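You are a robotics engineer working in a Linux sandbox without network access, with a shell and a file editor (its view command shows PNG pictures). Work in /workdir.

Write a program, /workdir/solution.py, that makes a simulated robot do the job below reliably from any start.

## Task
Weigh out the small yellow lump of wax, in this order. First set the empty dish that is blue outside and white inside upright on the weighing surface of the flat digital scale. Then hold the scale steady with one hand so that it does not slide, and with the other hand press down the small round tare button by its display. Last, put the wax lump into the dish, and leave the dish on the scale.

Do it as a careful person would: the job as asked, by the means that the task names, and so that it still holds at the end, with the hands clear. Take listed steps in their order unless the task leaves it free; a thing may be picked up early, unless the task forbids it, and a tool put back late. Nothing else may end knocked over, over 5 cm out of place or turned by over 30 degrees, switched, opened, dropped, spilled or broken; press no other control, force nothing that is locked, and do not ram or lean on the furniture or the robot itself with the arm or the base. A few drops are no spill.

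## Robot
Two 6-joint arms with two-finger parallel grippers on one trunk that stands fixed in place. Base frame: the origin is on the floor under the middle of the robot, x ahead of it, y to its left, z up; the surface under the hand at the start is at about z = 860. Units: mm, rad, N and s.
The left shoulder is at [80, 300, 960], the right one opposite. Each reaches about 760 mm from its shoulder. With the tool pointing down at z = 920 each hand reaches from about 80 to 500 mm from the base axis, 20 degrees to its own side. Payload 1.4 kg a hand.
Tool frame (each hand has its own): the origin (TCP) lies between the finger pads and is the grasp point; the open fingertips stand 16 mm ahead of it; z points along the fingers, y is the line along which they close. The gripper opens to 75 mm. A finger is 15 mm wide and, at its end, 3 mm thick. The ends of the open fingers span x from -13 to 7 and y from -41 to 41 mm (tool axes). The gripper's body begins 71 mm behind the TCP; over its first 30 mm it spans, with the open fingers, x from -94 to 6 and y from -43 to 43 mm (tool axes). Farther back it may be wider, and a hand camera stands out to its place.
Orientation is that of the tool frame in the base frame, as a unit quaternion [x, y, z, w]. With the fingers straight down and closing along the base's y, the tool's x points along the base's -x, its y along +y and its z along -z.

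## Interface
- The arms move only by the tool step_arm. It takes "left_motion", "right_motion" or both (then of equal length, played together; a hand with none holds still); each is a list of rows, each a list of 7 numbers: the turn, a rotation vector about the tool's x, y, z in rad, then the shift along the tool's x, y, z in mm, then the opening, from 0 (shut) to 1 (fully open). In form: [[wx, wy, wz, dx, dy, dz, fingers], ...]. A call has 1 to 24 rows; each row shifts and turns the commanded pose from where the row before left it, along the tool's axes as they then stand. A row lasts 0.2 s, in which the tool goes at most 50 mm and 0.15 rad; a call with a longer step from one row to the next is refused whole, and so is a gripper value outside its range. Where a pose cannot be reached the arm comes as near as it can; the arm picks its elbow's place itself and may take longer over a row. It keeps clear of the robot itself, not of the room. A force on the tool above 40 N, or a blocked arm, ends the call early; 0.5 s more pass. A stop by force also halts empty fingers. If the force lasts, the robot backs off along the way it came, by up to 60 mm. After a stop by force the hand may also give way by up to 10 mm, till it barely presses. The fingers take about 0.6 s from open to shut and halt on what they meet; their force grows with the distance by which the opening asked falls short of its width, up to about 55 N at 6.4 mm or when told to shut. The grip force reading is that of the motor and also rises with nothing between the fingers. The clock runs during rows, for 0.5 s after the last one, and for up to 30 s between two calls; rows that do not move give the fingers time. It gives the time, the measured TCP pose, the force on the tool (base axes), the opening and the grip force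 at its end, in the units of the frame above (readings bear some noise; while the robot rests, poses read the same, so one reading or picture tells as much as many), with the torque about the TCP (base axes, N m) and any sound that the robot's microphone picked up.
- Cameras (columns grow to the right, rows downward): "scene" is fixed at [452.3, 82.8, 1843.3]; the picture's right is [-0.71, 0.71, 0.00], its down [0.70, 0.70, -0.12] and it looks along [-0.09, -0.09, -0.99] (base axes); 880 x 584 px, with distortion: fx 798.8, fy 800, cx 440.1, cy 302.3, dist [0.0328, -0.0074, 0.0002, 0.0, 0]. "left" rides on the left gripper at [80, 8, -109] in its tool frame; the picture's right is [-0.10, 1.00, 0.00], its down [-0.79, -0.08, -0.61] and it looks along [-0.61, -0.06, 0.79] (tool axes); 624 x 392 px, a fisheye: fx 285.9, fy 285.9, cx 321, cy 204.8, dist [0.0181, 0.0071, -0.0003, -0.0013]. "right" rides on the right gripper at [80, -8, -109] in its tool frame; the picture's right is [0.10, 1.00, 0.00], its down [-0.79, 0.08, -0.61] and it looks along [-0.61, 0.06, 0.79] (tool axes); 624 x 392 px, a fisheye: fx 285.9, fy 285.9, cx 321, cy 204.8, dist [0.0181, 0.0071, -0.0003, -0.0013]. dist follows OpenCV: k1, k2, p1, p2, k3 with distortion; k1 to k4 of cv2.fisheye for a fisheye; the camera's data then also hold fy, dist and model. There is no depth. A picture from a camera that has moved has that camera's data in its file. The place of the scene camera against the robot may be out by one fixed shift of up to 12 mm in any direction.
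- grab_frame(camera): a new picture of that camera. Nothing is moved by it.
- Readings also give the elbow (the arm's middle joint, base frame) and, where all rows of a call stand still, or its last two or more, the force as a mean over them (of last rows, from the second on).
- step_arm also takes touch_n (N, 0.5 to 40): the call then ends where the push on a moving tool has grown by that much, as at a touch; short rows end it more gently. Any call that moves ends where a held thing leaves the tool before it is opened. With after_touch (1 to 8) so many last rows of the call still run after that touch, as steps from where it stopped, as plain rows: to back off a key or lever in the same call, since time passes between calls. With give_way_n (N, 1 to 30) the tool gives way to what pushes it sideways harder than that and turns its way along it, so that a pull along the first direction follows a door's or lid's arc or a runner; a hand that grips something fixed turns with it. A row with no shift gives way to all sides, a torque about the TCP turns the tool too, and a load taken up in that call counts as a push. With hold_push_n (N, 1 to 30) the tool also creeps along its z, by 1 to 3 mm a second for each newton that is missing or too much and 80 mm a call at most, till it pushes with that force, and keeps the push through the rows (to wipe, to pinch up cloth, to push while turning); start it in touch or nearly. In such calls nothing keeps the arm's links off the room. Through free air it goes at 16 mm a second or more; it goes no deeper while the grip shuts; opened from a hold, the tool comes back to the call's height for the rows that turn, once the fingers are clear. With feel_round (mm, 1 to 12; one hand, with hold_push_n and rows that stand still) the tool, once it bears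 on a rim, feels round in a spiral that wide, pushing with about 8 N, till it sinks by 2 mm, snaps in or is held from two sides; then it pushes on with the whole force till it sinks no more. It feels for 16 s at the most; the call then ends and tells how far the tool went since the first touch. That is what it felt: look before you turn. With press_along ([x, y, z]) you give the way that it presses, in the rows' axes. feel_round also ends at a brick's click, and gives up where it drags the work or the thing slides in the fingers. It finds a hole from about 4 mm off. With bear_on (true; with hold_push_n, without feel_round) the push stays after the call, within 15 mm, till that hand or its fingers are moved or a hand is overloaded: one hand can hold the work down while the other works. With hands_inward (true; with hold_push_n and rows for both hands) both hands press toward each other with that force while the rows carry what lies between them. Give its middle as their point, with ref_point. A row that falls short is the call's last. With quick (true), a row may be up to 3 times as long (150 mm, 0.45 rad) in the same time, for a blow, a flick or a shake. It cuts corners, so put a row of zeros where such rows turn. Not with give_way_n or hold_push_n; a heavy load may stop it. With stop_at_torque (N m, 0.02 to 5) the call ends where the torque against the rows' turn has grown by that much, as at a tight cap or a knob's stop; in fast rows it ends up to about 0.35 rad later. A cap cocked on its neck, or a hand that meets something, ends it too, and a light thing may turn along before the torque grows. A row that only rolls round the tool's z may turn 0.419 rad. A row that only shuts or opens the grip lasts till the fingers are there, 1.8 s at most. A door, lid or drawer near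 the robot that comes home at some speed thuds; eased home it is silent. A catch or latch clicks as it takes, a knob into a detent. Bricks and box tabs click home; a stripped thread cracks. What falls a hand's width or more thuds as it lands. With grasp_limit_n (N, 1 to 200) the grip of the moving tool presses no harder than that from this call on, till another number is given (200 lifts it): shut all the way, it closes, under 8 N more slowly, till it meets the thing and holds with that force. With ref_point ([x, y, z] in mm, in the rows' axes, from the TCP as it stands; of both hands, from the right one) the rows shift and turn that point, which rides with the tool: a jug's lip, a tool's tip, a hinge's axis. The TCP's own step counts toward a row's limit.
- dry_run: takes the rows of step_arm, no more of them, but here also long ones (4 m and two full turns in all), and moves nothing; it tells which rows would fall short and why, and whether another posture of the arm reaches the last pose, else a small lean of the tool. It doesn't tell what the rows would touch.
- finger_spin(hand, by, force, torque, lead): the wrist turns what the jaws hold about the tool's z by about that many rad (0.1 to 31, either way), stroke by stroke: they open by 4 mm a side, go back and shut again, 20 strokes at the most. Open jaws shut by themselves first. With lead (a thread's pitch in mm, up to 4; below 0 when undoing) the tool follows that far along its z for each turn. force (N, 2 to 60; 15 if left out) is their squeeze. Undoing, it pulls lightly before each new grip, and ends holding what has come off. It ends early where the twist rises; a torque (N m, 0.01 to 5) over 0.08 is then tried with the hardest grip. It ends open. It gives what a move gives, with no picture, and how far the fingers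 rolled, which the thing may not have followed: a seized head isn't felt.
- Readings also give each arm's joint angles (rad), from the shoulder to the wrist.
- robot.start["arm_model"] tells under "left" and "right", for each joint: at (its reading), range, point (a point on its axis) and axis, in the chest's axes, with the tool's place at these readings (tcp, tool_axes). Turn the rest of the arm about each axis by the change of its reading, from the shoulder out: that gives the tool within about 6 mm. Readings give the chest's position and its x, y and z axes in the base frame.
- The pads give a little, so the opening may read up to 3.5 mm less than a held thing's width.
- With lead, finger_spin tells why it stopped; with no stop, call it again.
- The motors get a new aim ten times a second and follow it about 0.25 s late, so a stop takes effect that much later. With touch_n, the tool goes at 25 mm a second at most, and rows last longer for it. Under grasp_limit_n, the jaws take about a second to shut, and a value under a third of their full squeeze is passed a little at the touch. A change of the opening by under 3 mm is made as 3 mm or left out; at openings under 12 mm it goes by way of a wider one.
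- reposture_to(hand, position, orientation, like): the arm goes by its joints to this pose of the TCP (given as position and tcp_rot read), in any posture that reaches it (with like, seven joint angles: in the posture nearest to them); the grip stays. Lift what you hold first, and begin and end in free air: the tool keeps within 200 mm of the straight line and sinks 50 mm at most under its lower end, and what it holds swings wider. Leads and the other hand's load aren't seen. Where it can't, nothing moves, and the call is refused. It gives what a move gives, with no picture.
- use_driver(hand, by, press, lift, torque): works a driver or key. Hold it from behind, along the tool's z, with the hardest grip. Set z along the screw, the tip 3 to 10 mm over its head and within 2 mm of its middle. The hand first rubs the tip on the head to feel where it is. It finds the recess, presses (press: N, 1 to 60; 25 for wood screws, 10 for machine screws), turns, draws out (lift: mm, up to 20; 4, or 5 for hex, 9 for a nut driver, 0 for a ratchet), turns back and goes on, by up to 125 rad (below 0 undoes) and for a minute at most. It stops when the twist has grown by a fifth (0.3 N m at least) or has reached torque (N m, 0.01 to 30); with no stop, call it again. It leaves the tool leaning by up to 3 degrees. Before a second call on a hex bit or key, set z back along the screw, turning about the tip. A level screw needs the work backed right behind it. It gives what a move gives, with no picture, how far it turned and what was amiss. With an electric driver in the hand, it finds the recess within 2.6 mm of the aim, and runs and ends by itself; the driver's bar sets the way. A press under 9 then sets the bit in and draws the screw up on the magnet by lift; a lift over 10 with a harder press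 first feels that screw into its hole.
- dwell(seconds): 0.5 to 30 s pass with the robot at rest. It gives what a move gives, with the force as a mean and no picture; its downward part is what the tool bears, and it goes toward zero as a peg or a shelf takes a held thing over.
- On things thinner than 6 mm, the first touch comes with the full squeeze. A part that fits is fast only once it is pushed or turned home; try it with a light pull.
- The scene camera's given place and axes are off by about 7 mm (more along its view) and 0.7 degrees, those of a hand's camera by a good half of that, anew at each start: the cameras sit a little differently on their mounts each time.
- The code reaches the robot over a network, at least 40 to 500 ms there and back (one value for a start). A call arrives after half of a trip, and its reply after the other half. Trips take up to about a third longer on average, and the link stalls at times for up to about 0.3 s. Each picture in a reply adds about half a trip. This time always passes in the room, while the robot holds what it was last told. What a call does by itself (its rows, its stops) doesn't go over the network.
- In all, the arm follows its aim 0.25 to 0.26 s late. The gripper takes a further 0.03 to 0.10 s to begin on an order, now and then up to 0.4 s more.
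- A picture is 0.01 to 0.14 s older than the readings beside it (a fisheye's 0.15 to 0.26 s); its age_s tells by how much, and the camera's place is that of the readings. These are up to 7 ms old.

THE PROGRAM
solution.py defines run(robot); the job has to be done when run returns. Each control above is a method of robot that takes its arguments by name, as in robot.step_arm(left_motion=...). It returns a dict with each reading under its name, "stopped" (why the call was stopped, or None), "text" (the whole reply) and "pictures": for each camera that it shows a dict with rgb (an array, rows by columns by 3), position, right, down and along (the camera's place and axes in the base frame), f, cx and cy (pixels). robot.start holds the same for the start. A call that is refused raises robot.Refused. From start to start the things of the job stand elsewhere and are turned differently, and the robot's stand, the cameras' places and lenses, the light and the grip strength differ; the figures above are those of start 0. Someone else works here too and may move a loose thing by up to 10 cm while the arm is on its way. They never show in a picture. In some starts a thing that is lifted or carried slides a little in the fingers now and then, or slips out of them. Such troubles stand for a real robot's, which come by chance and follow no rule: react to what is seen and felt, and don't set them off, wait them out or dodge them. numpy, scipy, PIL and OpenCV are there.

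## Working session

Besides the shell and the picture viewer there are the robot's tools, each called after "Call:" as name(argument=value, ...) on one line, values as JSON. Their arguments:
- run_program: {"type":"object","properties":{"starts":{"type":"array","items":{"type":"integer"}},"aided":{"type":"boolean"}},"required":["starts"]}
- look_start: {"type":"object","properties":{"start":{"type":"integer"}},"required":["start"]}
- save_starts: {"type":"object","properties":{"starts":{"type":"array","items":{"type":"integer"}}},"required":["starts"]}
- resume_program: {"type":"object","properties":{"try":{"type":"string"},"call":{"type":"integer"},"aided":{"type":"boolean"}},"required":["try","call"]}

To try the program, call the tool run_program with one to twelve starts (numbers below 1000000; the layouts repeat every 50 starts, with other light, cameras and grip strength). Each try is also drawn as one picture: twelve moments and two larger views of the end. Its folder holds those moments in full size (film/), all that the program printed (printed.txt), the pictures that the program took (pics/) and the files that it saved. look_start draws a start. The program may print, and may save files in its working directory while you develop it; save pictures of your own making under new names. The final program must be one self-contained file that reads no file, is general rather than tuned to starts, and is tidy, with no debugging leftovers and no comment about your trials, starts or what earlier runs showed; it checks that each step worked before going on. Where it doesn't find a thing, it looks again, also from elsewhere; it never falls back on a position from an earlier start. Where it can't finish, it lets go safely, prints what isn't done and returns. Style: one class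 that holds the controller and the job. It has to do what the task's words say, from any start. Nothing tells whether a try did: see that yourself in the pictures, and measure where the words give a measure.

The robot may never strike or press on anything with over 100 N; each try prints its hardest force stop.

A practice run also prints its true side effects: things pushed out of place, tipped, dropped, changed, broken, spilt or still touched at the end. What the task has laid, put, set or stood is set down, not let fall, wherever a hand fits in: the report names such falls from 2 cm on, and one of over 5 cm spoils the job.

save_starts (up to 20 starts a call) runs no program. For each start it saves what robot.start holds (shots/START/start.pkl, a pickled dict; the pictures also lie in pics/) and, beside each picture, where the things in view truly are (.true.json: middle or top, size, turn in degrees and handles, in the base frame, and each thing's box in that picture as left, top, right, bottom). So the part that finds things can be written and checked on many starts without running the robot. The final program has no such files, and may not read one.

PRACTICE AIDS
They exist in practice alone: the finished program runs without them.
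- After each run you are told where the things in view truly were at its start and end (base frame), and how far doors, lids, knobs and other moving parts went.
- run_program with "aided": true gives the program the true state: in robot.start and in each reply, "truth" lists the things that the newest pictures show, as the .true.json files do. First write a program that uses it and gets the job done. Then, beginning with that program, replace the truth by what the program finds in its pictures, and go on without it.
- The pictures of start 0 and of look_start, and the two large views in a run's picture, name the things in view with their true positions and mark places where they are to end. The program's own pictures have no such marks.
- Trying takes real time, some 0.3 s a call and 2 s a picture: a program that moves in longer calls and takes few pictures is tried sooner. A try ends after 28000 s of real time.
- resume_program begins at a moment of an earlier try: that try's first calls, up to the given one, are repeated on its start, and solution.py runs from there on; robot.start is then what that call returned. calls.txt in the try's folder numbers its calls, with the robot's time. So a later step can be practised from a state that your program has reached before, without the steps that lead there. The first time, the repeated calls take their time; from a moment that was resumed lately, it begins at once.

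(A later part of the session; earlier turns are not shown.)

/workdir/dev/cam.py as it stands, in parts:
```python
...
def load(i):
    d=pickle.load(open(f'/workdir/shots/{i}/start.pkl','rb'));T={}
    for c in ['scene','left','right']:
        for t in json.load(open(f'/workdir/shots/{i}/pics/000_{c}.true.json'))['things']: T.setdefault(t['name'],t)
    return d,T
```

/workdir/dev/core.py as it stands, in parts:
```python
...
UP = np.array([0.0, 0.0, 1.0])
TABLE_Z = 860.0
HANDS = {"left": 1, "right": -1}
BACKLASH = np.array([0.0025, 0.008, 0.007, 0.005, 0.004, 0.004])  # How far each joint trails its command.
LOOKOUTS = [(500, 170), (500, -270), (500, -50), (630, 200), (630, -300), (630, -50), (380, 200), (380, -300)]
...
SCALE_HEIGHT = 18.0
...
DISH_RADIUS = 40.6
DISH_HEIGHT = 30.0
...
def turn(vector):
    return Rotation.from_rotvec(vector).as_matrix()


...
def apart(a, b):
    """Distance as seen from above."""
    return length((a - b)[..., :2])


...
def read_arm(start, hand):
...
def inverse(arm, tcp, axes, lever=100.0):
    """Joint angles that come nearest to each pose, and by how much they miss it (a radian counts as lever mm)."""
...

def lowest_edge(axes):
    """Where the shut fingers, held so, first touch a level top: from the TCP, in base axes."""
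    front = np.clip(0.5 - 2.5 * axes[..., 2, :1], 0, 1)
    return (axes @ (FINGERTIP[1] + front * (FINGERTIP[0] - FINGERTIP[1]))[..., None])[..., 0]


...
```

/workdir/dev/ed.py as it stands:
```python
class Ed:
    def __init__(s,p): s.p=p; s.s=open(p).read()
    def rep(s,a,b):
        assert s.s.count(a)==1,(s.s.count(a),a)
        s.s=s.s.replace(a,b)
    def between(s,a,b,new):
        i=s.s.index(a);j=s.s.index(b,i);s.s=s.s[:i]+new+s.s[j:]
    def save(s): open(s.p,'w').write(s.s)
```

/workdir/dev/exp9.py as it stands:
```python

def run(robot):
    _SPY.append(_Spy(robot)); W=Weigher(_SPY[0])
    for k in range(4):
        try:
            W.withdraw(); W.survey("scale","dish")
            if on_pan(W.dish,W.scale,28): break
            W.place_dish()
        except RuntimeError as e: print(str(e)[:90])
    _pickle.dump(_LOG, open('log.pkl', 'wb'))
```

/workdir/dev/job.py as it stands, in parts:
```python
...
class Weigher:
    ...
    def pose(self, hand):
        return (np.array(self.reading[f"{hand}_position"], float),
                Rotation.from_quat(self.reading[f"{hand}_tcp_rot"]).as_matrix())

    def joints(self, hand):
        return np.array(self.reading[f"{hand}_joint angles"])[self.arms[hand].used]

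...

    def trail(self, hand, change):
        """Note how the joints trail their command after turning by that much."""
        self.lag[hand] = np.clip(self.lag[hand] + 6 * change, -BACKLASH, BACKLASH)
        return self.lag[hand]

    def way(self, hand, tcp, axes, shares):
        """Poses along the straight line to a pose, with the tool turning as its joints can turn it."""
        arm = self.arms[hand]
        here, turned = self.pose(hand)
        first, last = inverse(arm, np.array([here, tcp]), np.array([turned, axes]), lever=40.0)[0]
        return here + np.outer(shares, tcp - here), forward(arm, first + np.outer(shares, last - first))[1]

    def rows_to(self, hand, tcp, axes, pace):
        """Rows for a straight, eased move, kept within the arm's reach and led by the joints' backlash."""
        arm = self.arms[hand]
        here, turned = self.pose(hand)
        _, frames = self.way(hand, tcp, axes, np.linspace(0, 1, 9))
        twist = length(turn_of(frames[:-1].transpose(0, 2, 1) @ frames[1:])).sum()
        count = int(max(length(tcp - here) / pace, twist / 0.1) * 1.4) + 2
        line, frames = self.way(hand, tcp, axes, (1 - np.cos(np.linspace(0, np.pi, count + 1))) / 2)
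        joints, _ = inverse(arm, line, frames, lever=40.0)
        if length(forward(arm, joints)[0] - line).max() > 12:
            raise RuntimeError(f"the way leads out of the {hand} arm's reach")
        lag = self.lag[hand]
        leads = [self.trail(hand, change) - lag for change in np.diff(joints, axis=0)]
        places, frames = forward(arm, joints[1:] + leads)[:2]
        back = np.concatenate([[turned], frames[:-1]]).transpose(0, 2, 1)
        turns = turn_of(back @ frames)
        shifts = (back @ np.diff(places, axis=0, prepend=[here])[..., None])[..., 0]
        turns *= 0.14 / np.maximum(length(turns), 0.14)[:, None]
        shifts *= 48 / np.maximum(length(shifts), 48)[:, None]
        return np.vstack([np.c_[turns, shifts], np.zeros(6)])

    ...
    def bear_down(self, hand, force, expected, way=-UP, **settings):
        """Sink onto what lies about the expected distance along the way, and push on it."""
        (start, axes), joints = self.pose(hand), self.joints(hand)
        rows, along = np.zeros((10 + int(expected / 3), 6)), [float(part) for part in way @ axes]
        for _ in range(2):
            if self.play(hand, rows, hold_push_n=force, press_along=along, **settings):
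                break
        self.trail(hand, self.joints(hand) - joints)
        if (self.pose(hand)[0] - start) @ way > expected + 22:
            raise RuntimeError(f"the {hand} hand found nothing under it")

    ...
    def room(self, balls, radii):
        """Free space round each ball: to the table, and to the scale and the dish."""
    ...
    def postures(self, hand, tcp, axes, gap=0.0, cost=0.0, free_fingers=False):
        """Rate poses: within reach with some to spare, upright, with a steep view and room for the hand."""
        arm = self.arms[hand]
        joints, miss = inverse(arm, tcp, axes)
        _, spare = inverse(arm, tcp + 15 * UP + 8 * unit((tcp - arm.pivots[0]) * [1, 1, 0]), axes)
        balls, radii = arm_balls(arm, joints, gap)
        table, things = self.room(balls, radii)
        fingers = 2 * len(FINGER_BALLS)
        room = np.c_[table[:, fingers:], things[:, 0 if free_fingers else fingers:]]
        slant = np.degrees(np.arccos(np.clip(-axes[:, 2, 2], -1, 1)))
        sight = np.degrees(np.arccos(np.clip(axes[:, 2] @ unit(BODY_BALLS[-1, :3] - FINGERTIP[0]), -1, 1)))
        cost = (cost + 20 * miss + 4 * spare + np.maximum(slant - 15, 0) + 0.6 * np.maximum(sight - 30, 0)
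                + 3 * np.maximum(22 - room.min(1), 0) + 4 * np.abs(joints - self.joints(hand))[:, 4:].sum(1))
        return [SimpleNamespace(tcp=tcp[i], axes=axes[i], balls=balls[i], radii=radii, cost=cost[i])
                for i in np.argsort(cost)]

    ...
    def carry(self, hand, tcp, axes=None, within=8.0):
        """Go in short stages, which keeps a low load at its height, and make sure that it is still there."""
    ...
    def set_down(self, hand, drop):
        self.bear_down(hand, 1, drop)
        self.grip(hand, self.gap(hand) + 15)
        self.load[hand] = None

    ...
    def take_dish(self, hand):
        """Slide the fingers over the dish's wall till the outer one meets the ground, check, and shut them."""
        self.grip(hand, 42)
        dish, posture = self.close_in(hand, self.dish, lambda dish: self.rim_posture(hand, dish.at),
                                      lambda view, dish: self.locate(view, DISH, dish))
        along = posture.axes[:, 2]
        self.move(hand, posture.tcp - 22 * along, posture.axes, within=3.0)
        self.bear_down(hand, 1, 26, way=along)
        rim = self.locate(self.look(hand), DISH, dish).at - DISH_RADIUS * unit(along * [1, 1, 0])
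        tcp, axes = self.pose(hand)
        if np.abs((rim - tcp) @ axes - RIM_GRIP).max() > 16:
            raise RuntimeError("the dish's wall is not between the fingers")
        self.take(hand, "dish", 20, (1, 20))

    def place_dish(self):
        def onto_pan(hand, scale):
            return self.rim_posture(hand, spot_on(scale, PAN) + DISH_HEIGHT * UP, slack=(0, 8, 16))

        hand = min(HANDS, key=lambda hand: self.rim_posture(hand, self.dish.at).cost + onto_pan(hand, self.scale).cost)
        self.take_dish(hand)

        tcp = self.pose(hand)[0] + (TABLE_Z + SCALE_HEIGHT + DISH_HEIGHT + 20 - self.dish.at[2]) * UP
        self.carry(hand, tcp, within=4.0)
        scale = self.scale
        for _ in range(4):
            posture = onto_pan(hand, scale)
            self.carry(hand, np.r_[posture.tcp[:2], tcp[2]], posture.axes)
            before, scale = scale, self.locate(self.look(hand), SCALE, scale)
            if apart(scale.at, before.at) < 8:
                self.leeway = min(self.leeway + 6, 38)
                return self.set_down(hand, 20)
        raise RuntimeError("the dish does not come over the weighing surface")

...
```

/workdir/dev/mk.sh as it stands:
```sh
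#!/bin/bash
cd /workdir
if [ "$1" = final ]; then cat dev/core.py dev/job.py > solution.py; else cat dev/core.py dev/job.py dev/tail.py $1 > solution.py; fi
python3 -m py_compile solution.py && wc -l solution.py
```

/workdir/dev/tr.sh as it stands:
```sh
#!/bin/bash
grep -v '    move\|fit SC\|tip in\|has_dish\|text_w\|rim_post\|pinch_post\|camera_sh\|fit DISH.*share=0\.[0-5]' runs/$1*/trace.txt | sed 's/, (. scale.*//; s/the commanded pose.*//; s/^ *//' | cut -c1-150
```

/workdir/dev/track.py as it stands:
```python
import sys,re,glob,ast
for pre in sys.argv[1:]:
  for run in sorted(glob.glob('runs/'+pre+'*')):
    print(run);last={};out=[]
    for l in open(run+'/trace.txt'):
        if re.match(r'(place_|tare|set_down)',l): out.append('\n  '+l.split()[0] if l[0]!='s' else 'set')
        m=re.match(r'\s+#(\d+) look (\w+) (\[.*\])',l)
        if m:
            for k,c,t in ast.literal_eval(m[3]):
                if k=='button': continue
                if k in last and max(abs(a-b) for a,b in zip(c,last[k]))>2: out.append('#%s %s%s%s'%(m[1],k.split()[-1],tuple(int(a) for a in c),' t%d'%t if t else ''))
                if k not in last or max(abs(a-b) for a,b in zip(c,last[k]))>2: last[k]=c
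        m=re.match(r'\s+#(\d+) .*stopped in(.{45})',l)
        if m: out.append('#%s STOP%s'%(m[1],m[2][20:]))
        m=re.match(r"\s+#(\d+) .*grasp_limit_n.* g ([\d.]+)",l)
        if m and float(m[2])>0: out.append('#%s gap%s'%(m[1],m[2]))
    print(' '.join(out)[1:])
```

Call:
resume_program(try="017_start61", call=32, aided=true)

```text
start 61: the program ran to its end; ended at 152 s after 29 calls; force stops 0; side effects: none; picture: runs/019_start61/film.png
truly, at the start (base frame, mm): weighing dish middle [606.0, 182.0, 875.0], turned 166.0 degrees; pigment scale pan top [603.0, -96.0, 878.0], turned -106.0 degrees; pigment scale middle [586.0, -91.0, 869.0], turned -106.0 degrees; pigment scale tare button middle [488.0, -120.0, 879.0], slid to -0.0 (shut 0.0, open 2.0); wax lump middle [545.0, -278.0, 865.0], turned -53.0 degrees; white tissue middle [797.0, -274.0, 861.0], its own corners [[768.0, -200.0, 861.0], [727.0, -312.0, 860.0], [825.0, -348.0, 860.0], [866.0, -236.0, 862.0]], 100% lying open; lilac tissue middle [799.0, -253.0, 860.0], its own corners [[777.0, -176.0, 860.0], [726.0, -284.0, 860.0], [821.0, -329.0, 860.0], [872.0, -221.0, 860.0]], 100% lying open; porcelain muller middle [735.0, 560.0, 911.0], turned -90.0 degrees; granite grinding slab middle [815.0, 385.0, 870.0], turned -87.0 degrees; pigment spoon middle [800.0, 225.0, 867.0], turned 5.0 degrees; pencil middle [821.0, -192.0, 863.0], turned 157.0 degrees
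truly, at the end (base frame, mm): weighing dish middle [603.0, -100.0, 893.0], turned 157.0 degrees; pigment scale pan top [603.0, -96.0, 878.0], turned -106.0 degrees; pigment scale middle [586.0, -91.0, 869.0], turned -106.0 degrees; pigment scale tare button middle [488.0, -120.0, 879.0], slid to -0.0 (shut 0.0, open 2.0); wax lump middle [545.0, -278.0, 865.0], turned -53.0 degrees; recipe card middle [530.0, -780.0, 860.0], its own corners [[488.0, -719.0, 860.0], [497.0, -846.0, 860.0], [572.0, -841.0, 860.0], [563.0, -714.0, 860.0]], 100% lying open; batch stamp middle [680.0, -720.0, 899.0], turned -90.0 degrees
truly, parts that move: pigment scale tare button slides from 0 (shut) to 2 (open) mm: -0 at the start, -0 to -0 on the way, -0 at the end
```

```bash
cd /workdir; dev/tr.sh 019 | sed "s/, ('x lump.*//" | grep -v find_wax
```

```text
withdraw 
survey scale dish 
#1 look scene [('g dish', [741.0, 49.0, 875.0], 0)
fit DISH -> <at=[755.1  56.5 898.9] yaw=0.00 mark=0.88 share=1.00>
fit DISH -> <at=[ 885.3 -140.9  884.7] yaw=0.00 mark=0.46 share=0.68>
place_dish 
#2 t94.9 l 4  [300.3 519.6 963.8] F [-0.1 -0.8  0.1] g 42.2 0.0  
#3 t100.5 l 24  [532.5 232.  959.8] F [-3.9  1.7  0.1] g 42.2 0.1  
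#4 t104.2 l 15  [636.1 109.9 959.4] F [-5.1  2.8  0.2] g 42.2 0.2  
#5 look left [('g dish', [741.0, 49.0, 875.0], 0)
fit DISH -> <at=[752.8  43.4 876.9] yaw=0.00 mark=0.70 share=0.81>
#6 t106.7 l 6  [694.7  85.1 907.1] F [-12.6   4.6   0.3] g 42.2 0.1  
#7 look left [('g dish', [741.0, 49.0, 875.0], 0)
fit DISH -> <at=[752.7  47.4 881.1] yaw=0.00 mark=0.73 share=0.83>
#8 t108.5 l 3  [708.1  81.  891.6] F [-7.7  2.3  0. ] g 42.2 0.0  
bear_down left 1 26 {'way': array([ 0.7, -0.4, -0.6])}
#9 t113.0 l 18 {'hold_push_n': 1} [725.8  73.  880.2] F [-9.   3.2  0.6] g 42.2 0.0  
#10 look left [('g dish', [741.0, 49.0, 875.0], 0)
fit DISH -> <at=[752.6  47.9 882.6] yaw=0.00 mark=0.63 share=0.79>
#11 t116.9 l 4 {'grasp_limit_n': 20} [725.3  73.9 875.7] F [-7.4  3.3  0.2] g 16.0 17.2  
#12 t118.8 l 6  [721.   76.4 889.5] F [ 1.4  0.1 -2. ] g 16.0 17.2  
#13 t120.6 l 5  [726.1  73.6 921.5] F [ 2.8  0.2 -0.9] g 16.0 17.4  
#14 t122.4 l 3  [725.4  74.1 919.8] F [-3.2  0.6 -0.4] g 15.6 18.3  
#15 t123.8 l 3  [726.   72.9 915.9] F [-5.6  2.4  0.2] g 15.6 18.7  
#16 t126.2 l 8  [675.2  32.  900.6] F [ 6.  -3.4 -1.6] g 15.6 15.3  
#17 t127.7 l 4  [675.5  27.9 918.3] F [ 3.   0.  -1.8] g 15.6 15.6  
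#18 t130.1 l 8  [627.6 -12.1 912.5] F [ 6.7 -4.1 -1.4] g 15.6 16.3  
#19 t132.4 l 8  [578.5 -59.4 916.2] F [-2.6  2.3 -2.6] g 15.6 15.9  
#20 look left [('g dish', [592.0, -91.0, 906.0], 13)
set_down left 20 
bear_down left 1 20 
#21 t137.2 l 16 {'hold_push_n': 1} [582.1 -63.2 891.6] F [ 2.7 -1.7  1.9] g 10.9 22.8  
#22 t138.9 l 4  [585.  -65.6 894.5] F [-3.4  2.   0.3] g 25.8 0.0  
withdraw 
#23 t140.8 l 6  [567.  -48.8 946.5] F [ 2.1 -2.2 -1.2] g 25.8 0.0  
#24 t146.3 l 24  [416.5 277.4 959.8] F [ 7.1 -2.4  1.5] g 25.8 0.0  
#25 t151.2 l 21  [303.3 520.6 963. ] F [-2.3 -2.5 -1.9] g 25.8 0.0  
survey scale dish 
#26 look scene [('g dish', [603.0, -100.0, 893.0], 0)
fit DISH -> <at=[611.7 -93.4 922. ] yaw=0.00 mark=0.72 share=0.94>
fit DISH -> <at=[ 886.1 -141.1  883.1] yaw=0.00 mark=0.47 share=0.68>
```

```bash
cd /workdir; cat > dev/t21.py <<'E'
import sys,pickle,glob;sys.path.insert(0,'dev')
exec(open('dev/core.py').read()+open('dev/job.py').read())
from cam import load
np.set_printoptions(precision=0,suppress=True,linewidth=200)
rows=[]
for run in sorted(glob.glob('runs/01[2-7]*')):
  try:L=pickle.load(open(run+'/log.pkl','rb'))
  except: continue
  st=int(run.split('start')[1]);d,T=load(st%50)
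  for hand in HANDS:
    arm=read_arm(d,hand);arm.limits[2,0]-=.3;prev=None
    for e in L:
        if e[0]!='step' or hand+'_motion' not in e[2]: continue
        r=e[3];here=np.array(r[hand+'_position']);R=Rotation.from_quat(r[hand+'_tcp_rot']).as_matrix()
        M=np.array(e[2][hand+'_motion'])
        if prev is not None and not r['stopped'] and 'hold_push_n' not in e[2] and np.abs(M[:,:6]).sum()>1 and len(M)<24:
            p,A=prev;P=[p];AA=[A]
            for row in M: p=p+A@row[3:6];A=A@turn(row[:3]);P.append(p);AA.append(A)
            q,_=inverse(arm,np.array(P+[here]),np.array(AA+[R]),40.)
            dq=np.diff(q[:-1,1]);dq=dq[np.abs(dq)>2e-3]
            if len(dq): rows.append((st,e[1],apart(here,arm.pivots[0]),np.sign(dq[-1]),last,(q[-2]-q[-1])[1]*1000,(q[-2]-q[-1])[2]*1000,abs(q[-1,1]-q[0,1])*1000));last=np.sign(dq[-1])
        elif prev is None or 'hold_push_n' in e[2] or len(M)==24 or r['stopped']: last=0
        prev=(here,R)
R=np.array(rows);R=R[R[:,7]>15]
for lo,hi in((250,380),(380,460),(460,520),(520,580),(580,630),(630,720)):
    m=(R[:,2]>lo)&(R[:,2]<=hi)&(R[:,3]*R[:,4]<0);s=(R[:,2]>lo)&(R[:,2]<=hi)&(R[:,3]*R[:,4]>0)
    f=lambda m:np.percentile(R[m,5]*R[m,3],[10,50,90]) if m.sum() else 0
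    print(lo,hi,'reversal',m.sum(),f(m),'same',s.sum(),f(s))
for st in np.unique(R[:,0]):
    m=(R[:,0]==st)&(R[:,3]*R[:,4]<0);print(int(st),m.sum(),np.median(R[m,5]*R[m,3]).round(),np.median(R[m,2]).round(),end=' | ')
E
python3 dev/t21.py
```

```text
250 380 reversal 14 [ 6. 15. 21.] same 38 [-5.  0.  7.]
380 460 reversal 32 [14. 22. 28.] same 90 [-4.  0.  6.]
460 520 reversal 20 [17. 22. 29.] same 69 [-8.  1.  8.]
520 580 reversal 18 [11. 23. 31.] same 84 [-5.  0.  9.]
580 630 reversal 14 [13. 27. 31.] same 36 [-9. -3.  8.]
630 720 reversal 4 [20. 35. 50.] same 30 [-17.  -2.  10.]
0 15 24.0 426.0 | 3 10 29.0 557.0 | 5 4 16.0 392.0 | 7 6 22.0 483.0 | 8 10 18.0 596.0 | 19 4 18.0 391.0 | 20 1 36.0 643.0 | 22 6 18.0 335.0 | 24 11 19.0 406.0 | 29 7 28.0 493.0 | 58 5 19.0 517.0 | 61 8 28.0 640.0 | 65 2 27.0 449.0 | 68 6 22.0 496.0 | 69 6 17.0 443.0 | 78 4 26.0 552.0 | 
```

```bash
cd /workdir; python3 - <<'E'
import sys;sys.path.insert(0,'dev')
from ed import Ed
c=Ed('dev/core.py')
c.rep('''BACKLASH = np.array([0.0025, 0.008, 0.007, 0.005, 0.004, 0.004])  # How far each joint trails its command.''',
'''BACKLASH = np.array([0.0025, 0.011, 0.007, 0.005, 0.004, 0.004])  # How far each joint trails, at 500 mm reach.''')
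c.rep('''def lowest_edge(axes):''','''def slant(axes):
    """By how much the fingers point away from straight down."""
    return np.arccos(np.clip(-axes[..., 2, 2], -1, 1))


def lowest_edge(axes):''')
c.save()
j=Ed('dev/job.py')
j.between('    def trail(self','    def way(self','''    def trail(self, hand, change, tcp):
        """Note how the joints trail their command after turning by that much; the shoulder does so more far out."""
        most = BACKLASH * [1, apart(tcp, self.arms[hand].pivots[0]) / 500, 1, 1, 1, 1]
        self.lag[hand] = np.clip(self.lag[hand] + 6 * change, -most, most)
        return self.lag[hand]

''')
j.rep('''[self.trail(hand, change) - lag for change in np.diff(joints, axis=0)]''','''[self.trail(hand, change, place) - lag for change, place in zip(np.diff(joints, axis=0), line[1:])]''')
j.rep('self.trail(hand, self.joints(hand) - joints)','self.trail(hand, self.joints(hand) - joints, start)')
j.rep('''        slant = np.degrees(np.arccos(np.clip(-axes[:, 2, 2], -1, 1)))
''','')
j.rep('''        cost = (cost + 20 * miss + 4 * spare + np.maximum(slant - 15, 0) + 0.6 * np.maximum(sight - 30, 0)
                + 3 * np.maximum(22 - room.min(1), 0) + 4 * np.abs(joints - self.joints(hand))[:, 4:].sum(1))''',
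'''        cost = (cost + 20 * miss + 4 * spare + 4 * np.abs(joints - self.joints(hand))[:, 4:].sum(1)
                + np.maximum(np.degrees(slant(axes)) - 15, 0) + 0.6 * np.maximum(sight - 30, 0)
                + 3 * np.maximum(22 - room.min(1), 0))''')
j.rep('''        tcp = self.pose(hand)[0] + (TABLE_Z + SCALE_HEIGHT + DISH_HEIGHT + 20 - self.dish.at[2]) * UP
        self.carry(hand, tcp, within=4.0)
        scale = self.scale
''','''        (tcp, axes), scale = self.pose(hand), self.scale
        dip = DISH_RADIUS * max(slant(axes) - slant(onto_pan(hand, scale).axes), 0)
        tcp = tcp + (TABLE_Z + SCALE_HEIGHT + DISH_HEIGHT + 20 + dip - self.dish.at[2]) * UP
        self.carry(hand, tcp, within=4.0)
''')
j.rep('''                return self.set_down(hand, 20)''','''                return self.set_down(hand, 20 + dip)''')
j.save()
E
dev/mk.sh dev/exp9.py; sed -i 's/self.take(hand, "dish", 20,/self.take(hand, "dish", 10,/' solution.py
```

```text
1071 solution.py
```

Call:
run_program(starts=[61,22], aided=true)

```text
start 61: the program ran to its end; ended at 97 s after 38 calls; force stops 0; side effects: none; picture: runs/020_start61/film.png
truly, at the start (base frame, mm): weighing dish middle [606.0, 182.0, 875.0], turned 166.0 degrees; pigment scale pan top [603.0, -96.0, 878.0], turned -106.0 degrees; pigment scale middle [586.0, -91.0, 869.0], turned -106.0 degrees; pigment scale tare button middle [488.0, -120.0, 879.0], slid to -0.0 (shut 0.0, open 2.0); wax lump middle [545.0, -278.0, 865.0], turned -53.0 degrees; white tissue middle [797.0, -274.0, 861.0], its own corners [[768.0, -200.0, 861.0], [727.0, -312.0, 860.0], [825.0, -348.0, 860.0], [866.0, -236.0, 862.0]], 100% lying open; lilac tissue middle [799.0, -253.0, 860.0], its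 own corners [[777.0, -176.0, 860.0], [726.0, -284.0, 860.0], [821.0, -329.0, 860.0], [872.0, -221.0, 860.0]], 100% lying open; porcelain muller middle [735.0, 560.0, 911.0], turned -90.0 degrees; granite grinding slab middle [815.0, 385.0, 870.0], turned -87.0 degrees; pigment spoon middle [800.0, 225.0, 867.0], turned 5.0 degrees; pencil middle [821.0, -192.0, 863.0], turned 157.0 degrees
truly, at the end (base frame, mm): weighing dish middle [594.0, -99.0, 893.0], turned 143.0 degrees; pigment scale pan top [603.0, -96.0, 878.0], turned -106.0 degrees; pigment scale middle [586.0, -91.0, 869.0], turned -106.0 degrees; pigment scale tare button middle [488.0, -120.0, 879.0], slid to -0.0 (shut 0.0, open 2.0); wax lump middle [545.0, -278.0, 865.0], turned -53.0 degrees; recipe card middle [530.0, -780.0, 860.0], its own corners [[488.0, -719.0, 860.0], [497.0, -846.0, 860.0], [572.0, -841.0, 860.0], [563.0, -714.0, 860.0]], 100% lying open; batch stamp middle [680.0, -720.0, 899.0], turned -90.0 degrees
truly, parts that move: pigment scale tare button slides from 0 (shut) to 2 (open) mm: -0 at the start, -0 to -0 on the way, -0 at the end; right hot plate heat dial turns from 210 (shut) to 0 (open) degrees: 210 at the start, 210 to 210 on the way, 210 at the end
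a thing was moved as the hand came near

start 22: the program ran to its end; ended at 68 s after 28 calls; force stops 0; side effects: none; picture: runs/020_start22/film.png
truly, at the start (base frame, mm): weighing dish middle [447.0, 190.0, 875.0], turned -105.0 degrees; pigment scale pan top [473.0, -116.0, 878.0], turned -52.0 degrees; pigment scale middle [459.0, -127.0, 869.0], turned -52.0 degrees; pigment scale tare button middle [425.0, -223.0, 879.0], slid to -0.0 (shut 0.0, open 2.0); wax lump middle [500.0, -407.0, 865.0], turned 118.0 degrees; white tissue middle [697.0, -274.0, 861.0], its own corners [[668.0, -200.0, 861.0], [627.0, -312.0, 860.0], [725.0, -348.0, 860.0], [766.0, -236.0, 862.0]], 100% lying open; lilac tissue middle [699.0, -253.0, 860.0], its own corners [[677.0, -176.0, 860.0], [626.0, -284.0, 860.0], [721.0, -329.0, 860.0], [772.0, -221.0, 860.0]], 100% lying open; granite grinding slab middle [715.0, 385.0, 870.0], turned -87.0 degrees; pigment spoon middle [700.0, 225.0, 867.0], turned 5.0 degrees; pencil middle [721.0, -192.0, 863.0], turned 157.0 degrees; porcelain muller middle [635.0, 560.0, 911.0], turned -90.0 degrees; red pigment jar middle [732.0, -133.0, 917.0], turned -90.0 degrees; birch painting panel middle [730.0, -520.0, 869.0], turned -94.0 degrees; red-stained jar lid middle [697.0, -37.0, 865.0], turned 90.0 degrees; navy jar lid middle [734.0, 81.0, 865.0], turned -90.0 degrees; ochre pigment jar middle [794.0, -178.0, 918.0], turned -90.0 degrees
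truly, at the end (base frame, mm): weighing dish middle [486.0, -121.0, 893.0], turned -132.0 degrees; pigment scale pan top [473.0, -116.0, 878.0], turned -52.0 degrees; pigment scale middle [459.0, -127.0, 869.0], turned -52.0 degrees; pigment scale tare button middle [425.0, -223.0, 879.0], slid to -0.0 (shut 0.0, open 2.0); wax lump middle [500.0, -407.0, 865.0], turned 118.0 degrees; recipe card middle [430.0, -780.0, 860.0], its own corners [[388.0, -719.0, 860.0], [397.0, -846.0, 860.0], [472.0, -841.0, 860.0], [463.0, -714.0, 860.0]], 100% lying open; batch stamp middle [580.0, -720.0, 899.0], turned -90.0 degrees; birch painting panel middle [730.0, -520.0, 869.0], turned -94.0 degrees; granite grinding slab middle [715.0, 385.0, 870.0], turned -87.0 degrees
truly, parts that move: pigment scale tare button slides from 0 (shut) to 2 (open) mm: -0 at the start, -0 to -0 on the way, -0 at the end
```

```bash
cd /workdir; python3 dev/track.py 020 015 016
```

```text
runs/020_start22
  place_dish #15 gap4.5 #22 dish(482, -117, 911) t7 set #28 dish(486, -121, 893)
runs/020_start61
  place_dish #11 dish(651, 121, 875) 
  place_dish #25 gap12.2 #32 dish(586, -91, 914) t9 set #38 dish(594, -99, 893)
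runs/015_start22
  place_dish #15 gap10.4 #16 STOPthe held thing left the t
runs/016_start22
  place_dish #9 dish(403, 128, 875) #17 gap11.5 #18 STOPthe held thing left the t #22 dish(407, 129, 875) 
  place_dish #32 gap10.6 #39 dish(480, -118, 910) t2 set #45 dish(484, -124, 893) 
  place_wax #63 gap16.8 #75 lump(493, -218, 931) t5 #78 lump(487, -128, 928) t4 set #85 dish(488, -123, 893) #85 lump(485, -126, 891) 
  tare #121 gap4.2 #124 dish(496, -127, 925) t9 #124 lump(506, -130, 924) t9 set #130 dish(501, -133, 893) #130 lump(511, -135, 891)
```

```bash
cd /workdir; sed -i 's/self.take(hand, "dish", 20,/self.take(hand, "dish", 12,/' dev/job.py; dev/mk.sh
```

```text
1061 solution.py
```

Call:
run_program(starts=[5,8,19,29,52,60,62,63], aided=true)

```text
start 5: the program ran to its end; ended at 193 s after 81 calls; force stops 0; side effects: none; picture: runs/021_start5/film.png
truly, at the start (base frame, mm): weighing dish middle [483.0, 162.0, 875.0], turned 133.0 degrees; pigment scale pan top [524.0, -119.0, 878.0], turned -76.0 degrees; pigment scale middle [507.0, -123.0, 869.0], turned -76.0 degrees; pigment scale tare button middle [437.0, -197.0, 879.0], slid to -0.0 (shut 0.0, open 2.0); wax lump middle [436.0, -369.0, 865.0], turned -91.0 degrees; white tissue middle [747.0, -274.0, 861.0], its own corners [[718.0, -200.0, 861.0], [677.0, -312.0, 860.0], [775.0, -348.0, 860.0], [816.0, -236.0, 862.0]], 100% lying open; lilac tissue middle [749.0, -253.0, 860.0], its own corners [[727.0, -176.0, 860.0], [676.0, -284.0, 860.0], [771.0, -329.0, 860.0], [822.0, -221.0, 860.0]], 100% lying open; granite grinding slab middle [765.0, 385.0, 870.0], turned -87.0 degrees; pigment spoon middle [750.0, 225.0, 867.0], turned 5.0 degrees; porcelain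 muller middle [685.0, 560.0, 911.0], turned -90.0 degrees; pencil middle [771.0, -192.0, 863.0], turned 157.0 degrees; red pigment jar middle [782.0, -133.0, 917.0], turned -90.0 degrees; mortar middle [536.0, 710.0, 905.0], turned -60.0 degrees; red-stained jar lid middle [747.0, -37.0, 865.0], turned 90.0 degrees; birch painting panel middle [780.0, -520.0, 869.0], turned -94.0 degrees; navy jar lid middle [784.0, 81.0, 865.0], turned -90.0 degrees
truly, at the end (base frame, mm): weighing dish middle [540.0, -130.0, 893.0], turned 129.0 degrees; pigment scale pan top [525.0, -119.0, 878.0], turned -76.0 degrees; pigment scale middle [507.0, -123.0, 869.0], turned -76.0 degrees; pigment scale tare button middle [437.0, -198.0, 879.0], slid to -0.0 (shut 0.0, open 2.0); wax lump middle [537.0, -129.0, 891.0], turned -63.0 degrees; pestle middle [507.0, 729.0, 954.0], turned -34.0 degrees; mortar middle [536.0, 710.0, 905.0], turned -60.0 degrees; batch stamp middle [630.0, -720.0, 899.0], turned -90.0 degrees; porcelain muller middle [685.0, 560.0, 911.0], turned -90.0 degrees
truly, parts that move: pigment scale tare button slides from 0 (shut) to 2 (open) mm: -0 at the start, -0 to 2 on the way, -0 at the end
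The wax is weighed out.

start 8: the program ran to its end; ended at 203 s after 92 calls; force stops 0; side effects: none; picture: runs/021_start8/film.png
truly, at the start (base frame, mm): weighing dish middle [510.0, 272.0, 875.0], turned -105.0 degrees; pigment scale pan top [617.0, 9.0, 878.0], turned -95.0 degrees; pigment scale middle [599.0, 10.0, 869.0], turned -95.0 degrees; pigment scale tare button middle [509.0, -38.0, 879.0], slid to -0.0 (shut 0.0, open 2.0); wax lump middle [671.0, -196.0, 865.0], turned 53.0 degrees; pestle middle [557.0, 829.0, 954.0], turned -34.0 degrees; mortar middle [586.0, 810.0, 905.0], turned -60.0 degrees; recipe card middle [530.0, -680.0, 860.0], its own corners [[488.0, -619.0, 860.0], [497.0, -746.0, 860.0], [572.0, -741.0, 860.0], [563.0, -614.0, 860.0]], 100% lying open; white tissue middle [797.0, -174.0, 861.0], its own corners [[768.0, -100.0, 861.0], [727.0, -212.0, 860.0], [825.0, -248.0, 860.0], [866.0, -136.0, 862.0]], 100% lying open; batch stamp middle [680.0, -620.0, 899.0], turned -90.0 degrees; lilac tissue middle [799.0, -153.0, 860.0], its own corners [[777.0, -76.0, 860.0], [726.0, -184.0, 860.0], [821.0, -229.0, 860.0], [872.0, -121.0, 860.0]], 100% lying open; porcelain muller middle [735.0, 660.0, 911.0], turned -90.0 degrees
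truly, at the end (base frame, mm): weighing dish middle [624.0, -1.0, 893.0], turned -130.0 degrees; pigment scale pan top [617.0, 8.0, 878.0], turned -95.0 degrees; pigment scale middle [599.0, 10.0, 869.0], turned -95.0 degrees; pigment scale tare button middle [509.0, -38.0, 879.0], slid to -0.0 (shut 0.0, open 2.0); wax lump middle [626.0, -3.0, 891.0], turned 67.0 degrees; recipe card middle [530.0, -680.0, 860.0], its own corners [[488.0, -619.0, 860.0], [497.0, -746.0, 860.0], [572.0, -741.0, 860.0], [563.0, -614.0, 860.0]], 100% lying open; batch stamp middle [680.0, -620.0, 899.0], turned -90.0 degrees; ink pad middle [580.0, -850.0, 868.0], turned -90.0 degrees
truly, parts that move: pigment scale tare button slides from 0 (shut) to 2 (open) mm: -0 at the start, -0 to 2 on the way, -0 at the end
The wax is weighed out.

start 19: the program ran to its end; ended at 182 s after 83 calls; force stops 0; side effects: none; picture: runs/021_start19/film.png
truly, at the start (base frame, mm): weighing dish middle [417.0, 44.0, 875.0], turned 32.0 degrees; pigment scale pan top [459.0, -164.0, 878.0], turned -87.0 degrees; pigment scale middle [441.0, -165.0, 869.0], turned -87.0 degrees; pigment scale tare button middle [358.0, -224.0, 879.0], slid to -0.0 (shut 0.0, open 2.0); wax lump middle [583.0, -185.0, 865.0], turned -53.0 degrees; white tissue middle [697.0, -274.0, 861.0], its own corners [[668.0, -200.0, 861.0], [627.0, -312.0, 860.0], [725.0, -348.0, 860.0], [766.0, -236.0, 862.0]], 100% lying open; lilac tissue middle [699.0, -253.0, 860.0], its own corners [[677.0, -176.0, 860.0], [626.0, -284.0, 860.0], [721.0, -329.0, 860.0], [772.0, -221.0, 860.0]], 100% lying open; granite grinding slab middle [715.0, 385.0, 870.0], turned -87.0 degrees; pigment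 spoon middle [700.0, 225.0, 867.0], turned 5.0 degrees; pencil middle [721.0, -192.0, 863.0], turned 157.0 degrees; porcelain muller middle [635.0, 560.0, 911.0], turned -90.0 degrees; red pigment jar middle [732.0, -133.0, 917.0], turned -90.0 degrees; red-stained jar lid middle [697.0, -37.0, 865.0], turned 90.0 degrees; birch painting panel middle [730.0, -520.0, 869.0], turned -94.0 degrees; navy jar lid middle [734.0, 81.0, 865.0], turned -90.0 degrees; ochre pigment jar middle [794.0, -178.0, 918.0], turned -90.0 degrees
truly, at the end (base frame, mm): weighing dish middle [472.0, -161.0, 893.0], turned 6.0 degrees; pigment scale pan top [459.0, -164.0, 878.0], turned -87.0 degrees; pigment scale middle [441.0, -165.0, 869.0], turned -87.0 degrees; pigment scale tare button middle [358.0, -224.0, 879.0], slid to -0.0 (shut 0.0, open 2.0); wax lump middle [472.0, -158.0, 891.0], turned -72.0 degrees; pestle middle [457.0, 729.0, 954.0], turned -34.0 degrees; mortar middle [486.0, 710.0, 905.0], turned -60.0 degrees; porcelain muller middle [635.0, 560.0, 911.0], turned -90.0 degrees; batch stamp middle [580.0, -720.0, 899.0], turned -90.0 degrees; birch painting panel middle [730.0, -520.0, 869.0], turned -94.0 degrees; granite grinding slab middle [715.0, 385.0, 870.0], turned -87.0 degrees
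truly, parts that move: pigment scale tare button slides from 0 (shut) to 2 (open) mm: -0 at the start, -0 to 2 on the way, -0 at the end
The wax is weighed out.

start 29: the program ran to its end; ended at 230 s after 105 calls; force stops 0; side effects: none; picture: runs/021_start29/film.png
truly, at the start (base frame, mm): weighing dish middle [558.0, 194.0, 875.0], turned 159.0 degrees; pigment scale pan top [534.0, -100.0, 878.0], turned -69.0 degrees; pigment scale middle [517.0, -107.0, 869.0], turned -69.0 degrees; pigment scale tare button middle [457.0, -189.0, 879.0], slid to -0.0 (shut 0.0, open 2.0); wax lump middle [613.0, -264.0, 865.0], turned 64.0 degrees; white tissue middle [747.0, -224.0, 861.0], its own corners [[718.0, -150.0, 861.0], [677.0, -262.0, 860.0], [775.0, -298.0, 860.0], [816.0, -186.0, 862.0]], 100% lying open; lilac tissue middle [749.0, -203.0, 860.0], its own corners [[727.0, -126.0, 860.0], [676.0, -234.0, 860.0], [771.0, -279.0, 860.0], [822.0, -171.0, 860.0]], 100% lying open; pigment spoon middle [750.0, 275.0, 867.0], turned 5.0 degrees; granite grinding slab middle [765.0, 435.0, 870.0], turned -87.0 degrees; pencil middle [771.0, -142.0, 863.0], turned 157.0 degrees; navy jar lid middle [784.0, 131.0, 865.0], turned -90.0 degrees; birch painting panel middle [780.0, -470.0, 869.0], turned -94.0 degrees; porcelain muller middle [685.0, 610.0, 911.0], turned -90.0 degrees; batch stamp middle [630.0, -670.0, 899.0], turned -90.0 degrees; recipe card middle [480.0, -730.0, 860.0], its own corners [[438.0, -669.0, 860.0], [447.0, -796.0, 860.0], [522.0, -791.0, 860.0], [513.0, -664.0, 860.0]], 100% lying open; red pigment jar middle [782.0, -83.0, 917.0], turned -90.0 degrees
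truly, at the end (base frame, mm): weighing dish middle [541.0, -106.0, 893.0], turned 125.0 degrees; pigment scale pan top [534.0, -101.0, 878.0], turned -69.0 degrees; pigment scale middle [517.0, -107.0, 869.0], turned -69.0 degrees; pigment scale tare button middle [457.0, -190.0, 879.0], slid to -0.0 (shut 0.0, open 2.0); wax lump middle [551.0, -106.0, 891.0], turned 172.0 degrees; recipe card middle [480.0, -730.0, 860.0], its own corners [[438.0, -669.0, 860.0], [447.0, -796.0, 860.0], [522.0, -791.0, 860.0], [513.0, -664.0, 860.0]], 100% lying open; mortar middle [536.0, 760.0, 905.0], turned -60.0 degrees; porcelain muller middle [685.0, 610.0, 911.0], turned -90.0 degrees; ink pad middle [530.0, -900.0, 868.0], turned -90.0 degrees
truly, parts that move: pigment scale tare button slides from 0 (shut) to 2 (open) mm: -0 at the start, -0 to 2 on the way, -0 at the end
Trouble: a thing was moved as the hand came near.
The wax is weighed out.

start 52: the program ran to its end; ended at 312 s after 125 calls; force stops 0; side effects: none; picture: runs/021_start52/film.png
truly, at the start (base frame, mm): weighing dish middle [685.0, 192.0, 875.0], turned 83.0 degrees; pigment scale pan top [612.0, -34.0, 878.0], turned -55.0 degrees; pigment scale middle [597.0, -44.0, 869.0], turned -55.0 degrees; pigment scale tare button middle [559.0, -139.0, 879.0], slid to -0.0 (shut 0.0, open 2.0); wax lump middle [510.0, -244.0, 865.0], turned 166.0 degrees
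truly, at the end (base frame, mm): weighing dish middle [611.0, -39.0, 893.0], turned 56.0 degrees; pigment scale pan top [612.0, -34.0, 878.0], turned -54.0 degrees; pigment scale middle [597.0, -44.0, 869.0], turned -54.0 degrees; pigment scale tare button middle [559.0, -139.0, 879.0], slid to -0.0 (shut 0.0, open 2.0); wax lump middle [619.0, -33.0, 891.0], turned 146.0 degrees; recipe card middle [580.0, -730.0, 860.0], its own corners [[538.0, -669.0, 860.0], [547.0, -796.0, 860.0], [622.0, -791.0, 860.0], [613.0, -664.0, 860.0]], 100% lying open
truly, parts that move: pigment scale tare button slides from 0 (shut) to 2 (open) mm: -0 at the start, -0 to 2 on the way, -0 at the end; right hot plate heat dial turns from 210 (shut) to 0 (open) degrees: 210 at the start, 210 to 210 on the way, 210 at the end
The wax is weighed out.

start 60: the program ran to its end; ended at 184 s after 81 calls; force stops 0; side effects: none; picture: runs/021_start60/film.png
truly, at the start (base frame, mm): weighing dish middle [656.0, 178.0, 875.0], turned -46.0 degrees; pigment scale pan top [563.0, -39.0, 878.0], turned -94.0 degrees; pigment scale middle [545.0, -38.0, 869.0], turned -94.0 degrees; pigment scale tare button middle [455.0, -87.0, 879.0], slid to -0.0 (shut 0.0, open 2.0); wax lump middle [534.0, -157.0, 865.0], turned 159.0 degrees; white tissue middle [747.0, -224.0, 861.0], its own corners [[718.0, -150.0, 861.0], [677.0, -262.0, 860.0], [775.0, -298.0, 860.0], [816.0, -186.0, 862.0]], 100% lying open; lilac tissue middle [749.0, -203.0, 860.0], its own corners [[727.0, -126.0, 860.0], [676.0, -234.0, 860.0], [771.0, -279.0, 860.0], [822.0, -171.0, 860.0]], 100% lying open; pigment spoon middle [750.0, 275.0, 867.0], turned 5.0 degrees; granite grinding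 slab middle [765.0, 435.0, 870.0], turned -87.0 degrees; pencil middle [771.0, -142.0, 863.0], turned 157.0 degrees; birch painting panel middle [780.0, -470.0, 869.0], turned -94.0 degrees; porcelain muller middle [685.0, 610.0, 911.0], turned -90.0 degrees; navy jar lid middle [784.0, 131.0, 865.0], turned -90.0 degrees; batch stamp middle [630.0, -670.0, 899.0], turned -90.0 degrees; recipe card middle [480.0, -730.0, 860.0], its own corners [[438.0, -669.0, 860.0], [447.0, -796.0, 860.0], [522.0, -791.0, 860.0], [513.0, -664.0, 860.0]], 100% lying open; red pigment jar middle [782.0, -83.0, 917.0], turned -90.0 degrees
truly, at the end (base frame, mm): weighing dish middle [568.0, -42.0, 893.0], turned -74.0 degrees; pigment scale pan top [563.0, -39.0, 878.0], turned -94.0 degrees; pigment scale middle [545.0, -38.0, 869.0], turned -94.0 degrees; pigment scale tare button middle [455.0, -87.0, 879.0], slid to -0.0 (shut 0.0, open 2.0); wax lump middle [576.0, -38.0, 891.0], turned -82.0 degrees; recipe card middle [480.0, -730.0, 860.0], its own corners [[438.0, -669.0, 860.0], [447.0, -796.0, 860.0], [522.0, -791.0, 860.0], [513.0, -664.0, 860.0]], 100% lying open; pestle middle [507.0, 779.0, 954.0], turned -34.0 degrees; mortar middle [536.0, 760.0, 905.0], turned -60.0 degrees; batch stamp middle [630.0, -670.0, 899.0], turned -90.0 degrees; porcelain muller middle [685.0, 610.0, 911.0], turned -90.0 degrees; ink pad middle [530.0, -900.0, 868.0], turned -90.0 degrees
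truly, parts that move: pigment scale tare button slides from 0 (shut) to 2 (open) mm: -0 at the start, -0 to 2 on the way, -0 at the end
The wax is weighed out.

start 62: the program ran to its end; ended at 330 s after 130 calls; force stops 0; side effects: none; picture: runs/021_start62/film.png
truly, at the start (base frame, mm): weighing dish middle [578.0, 202.0, 875.0], turned 77.0 degrees; pigment scale pan top [550.0, -104.0, 878.0], turned -103.0 degrees; pigment scale middle [532.0, -100.0, 869.0], turned -103.0 degrees; pigment scale tare button middle [436.0, -135.0, 879.0], slid to -0.0 (shut 0.0, open 2.0); wax lump middle [612.0, -271.0, 865.0], turned 152.0 degrees; white tissue middle [747.0, -224.0, 861.0], its own corners [[718.0, -150.0, 861.0], [677.0, -262.0, 860.0], [775.0, -298.0, 860.0], [816.0, -186.0, 862.0]], 100% lying open; lilac tissue middle [749.0, -203.0, 860.0], its own corners [[727.0, -126.0, 860.0], [676.0, -234.0, 860.0], [771.0, -279.0, 860.0], [822.0, -171.0, 860.0]], 100% lying open; pigment spoon middle [750.0, 275.0, 867.0], turned 5.0 degrees; granite grinding slab middle [765.0, 435.0, 870.0], turned -87.0 degrees; pencil middle [771.0, -142.0, 863.0], turned 157.0 degrees; birch painting panel middle [780.0, -470.0, 869.0], turned -94.0 degrees; porcelain muller middle [685.0, 610.0, 911.0], turned -90.0 degrees; navy jar lid middle [784.0, 131.0, 865.0], turned -90.0 degrees; batch stamp middle [630.0, -670.0, 899.0], turned -90.0 degrees; recipe card middle [480.0, -730.0, 860.0], its own corners [[438.0, -669.0, 860.0], [447.0, -796.0, 860.0], [522.0, -791.0, 860.0], [513.0, -664.0, 860.0]], 100% lying open; red pigment jar middle [782.0, -83.0, 917.0], turned -90.0 degrees
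truly, at the end (base frame, mm): weighing dish middle [554.0, -115.0, 893.0], turned 44.0 degrees; pigment scale pan top [550.0, -104.0, 878.0], turned -103.0 degrees; pigment scale middle [532.0, -100.0, 869.0], turned -103.0 degrees; pigment scale tare button middle [436.0, -135.0, 879.0], slid to -0.0 (shut 0.0, open 2.0); wax lump middle [560.0, -112.0, 891.0], turned -90.0 degrees; recipe card middle [480.0, -730.0, 860.0], its own corners [[438.0, -669.0, 860.0], [447.0, -796.0, 860.0], [522.0, -791.0, 860.0], [513.0, -664.0, 860.0]], 100% lying open; pestle middle [507.0, 779.0, 954.0], turned -34.0 degrees; mortar middle [536.0, 760.0, 905.0], turned -60.0 degrees; batch stamp middle [630.0, -670.0, 899.0], turned -90.0 degrees; porcelain muller middle [685.0, 610.0, 911.0], turned -90.0 degrees; ink pad middle [530.0, -900.0, 868.0], turned -90.0 degrees
truly, parts that move: pigment scale tare button slides from 0 (shut) to 2 (open) mm: -0 at the start, -0 to 2 on the way, -0 at the end
Trouble: the right hand was stopped (stopped in row 3 (right hand): the held thing left the tool; the commanded pose is now the measured one).
The wax is weighed out.

start 63: the program ran to its end; ended at 299 s after 126 calls; force stops 0; side effects: none; picture: runs/021_start63/film.png
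truly, at the start (base frame, mm): weighing dish middle [537.0, 252.0, 875.0], turned 177.0 degrees; pigment scale pan top [560.0, -10.0, 878.0], turned -56.0 degrees; pigment scale middle [545.0, -20.0, 869.0], turned -56.0 degrees; pigment scale tare button middle [504.0, -114.0, 879.0], slid to -0.0 (shut 0.0, open 2.0); wax lump middle [584.0, -190.0, 865.0], turned 49.0 degrees; recipe card middle [530.0, -680.0, 860.0], its own corners [[488.0, -619.0, 860.0], [497.0, -746.0, 860.0], [572.0, -741.0, 860.0], [563.0, -614.0, 860.0]], 100% lying open; white tissue middle [797.0, -174.0, 861.0], its own corners [[768.0, -100.0, 861.0], [727.0, -212.0, 860.0], [825.0, -248.0, 860.0], [866.0, -136.0, 862.0]], 100% lying open; batch stamp middle [680.0, -620.0, 899.0], turned -90.0 degrees; pigment spoon middle [800.0, 325.0, 867.0], turned 5.0 degrees; lilac tissue middle [799.0, -153.0, 860.0], its own corners [[777.0, -76.0, 860.0], [726.0, -184.0, 860.0], [821.0, -229.0, 860.0], [872.0, -121.0, 860.0]], 100% lying open; birch painting panel middle [830.0, -420.0, 869.0], turned -94.0 degrees
truly, at the end (base frame, mm): weighing dish middle [569.0, -19.0, 893.0], turned 158.0 degrees; pigment scale pan top [560.0, -10.0, 878.0], turned -56.0 degrees; pigment scale middle [545.0, -20.0, 869.0], turned -56.0 degrees; pigment scale tare button middle [505.0, -114.0, 879.0], slid to -0.0 (shut 0.0, open 2.0); wax lump middle [580.0, -12.0, 891.0], turned -36.0 degrees; recipe card middle [530.0, -680.0, 860.0], its own corners [[488.0, -619.0, 860.0], [497.0, -746.0, 860.0], [572.0, -741.0, 860.0], [563.0, -614.0, 860.0]], 100% lying open; batch stamp middle [680.0, -620.0, 899.0], turned -90.0 degrees; mortar middle [586.0, 810.0, 905.0], turned -60.0 degrees;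 ink pad middle [580.0, -850.0, 868.0], turned -90.0 degrees
truly, parts that move: pigment scale tare button slides from 0 (shut) to 2 (open) mm: -0 at the start, -0 to 2 on the way, -0 at the end
Trouble: the left hand was stopped (stopped in row 6 (left hand): the held thing left the tool; the commanded pose is now the measured one).
The wax is weighed out.
```

```bash
cd /workdir; python3 dev/track.py 021
```

```text
runs/021_start19
  place_dish #15 gap10.3 #21 dish(457, -157, 916) t3 #23 dish(462, -168, 916) t3 set #29 dish(469, -166, 893) 
  tare 
  place_wax #64 gap15.9 #72 lump(558, -175, 930) t13 #75 lump(473, -172, 925) t18 #77 lump(466, -164, 926) t18 set #83 dish(472, -161, 893) #83 lump(472, -158, 891)
runs/021_start29
  place_dish #11 dish(546, 283, 875) 
  place_dish #25 gap10.0 #34 dish(539, -91, 908) t1 #36 dish(537, -101, 908) t1 set #43 dish(540, -104, 893) 
  tare 
  place_wax #85 gap15.5 #94 lump(578, -173, 936) t49 #97 lump(543, -107, 928) t47 set #105 lump(551, -106, 891)
runs/021_start5
  place_dish #15 gap3.2 #21 dish(535, -121, 917) t15 set #28 dish(538, -125, 893) 
  tare 
  place_wax #64 gap17.1 #72 lump(498, -207, 927) t17 #75 lump(541, -121, 920) t20 set #81 dish(540, -130, 893) #81 lump(537, -129, 891)
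runs/021_start52
  place_dish #27 gap12.7 #34 dish(609, -35, 909) t2 set #44 dish(612, -37, 893) 
  tare 
  place_wax #97 gap17.0 #108 lump(573, -114, 933) t39 #111 lump(612, -36, 931) t39 set #122 lump(619, -33, 891)
runs/021_start60
  place_dish #15 gap12.6 #22 dish(564, -41, 912) t3 set #28 dish(570, -45, 893) 
  tare 
  place_wax #63 gap16.6 #70 lump(546, -120, 937) t32 #73 lump(572, -48, 932) t32 set #81 dish(568, -42, 893) #81 lump(576, -38, 891)
runs/021_start62
  place_dish #15 gap12.5 #23 dish(548, -107, 912) t1 set #30 dish(552, -112, 893) 
  tare 
  place_wax #78 gap16.2 #79 STOP the held thing left the  #82 lump(615, -268, 865) 
  place_wax #98 gap16.5 #107 lump(581, -185, 932) t49 #110 lump(552, -113, 930) t47 set #118 dish(554, -115, 893) #118 lump(560, -112, 891)
runs/021_start63
  place_dish #15 gap12.5 #16 STOPthe held thing left the t #20 dish(542, 257, 875) 
  place_dish #30 gap11.8 #36 dish(563, -15, 911) t1 set #42 dish(568, -19, 893) 
  tare 
  place_wax #93 lump(588, -184, 865) #100 gap17.0 #110 lump(590, -65, 927) t53 #112 lump(570, -22, 932) t52 set #120 lump(580, -12, 891)
runs/021_start8
  place_dish #15 gap6.3 #22 dish(619, -1, 914) t11 set #29 dish(622, -4, 893) 
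  tare 
  place_wax #71 gap16.3 #81 lump(634, -85, 933) t5 #84 lump(618, -9, 926) t5 set #92 dish(624, -1, 893) #92 lump(626, -3, 891)
```

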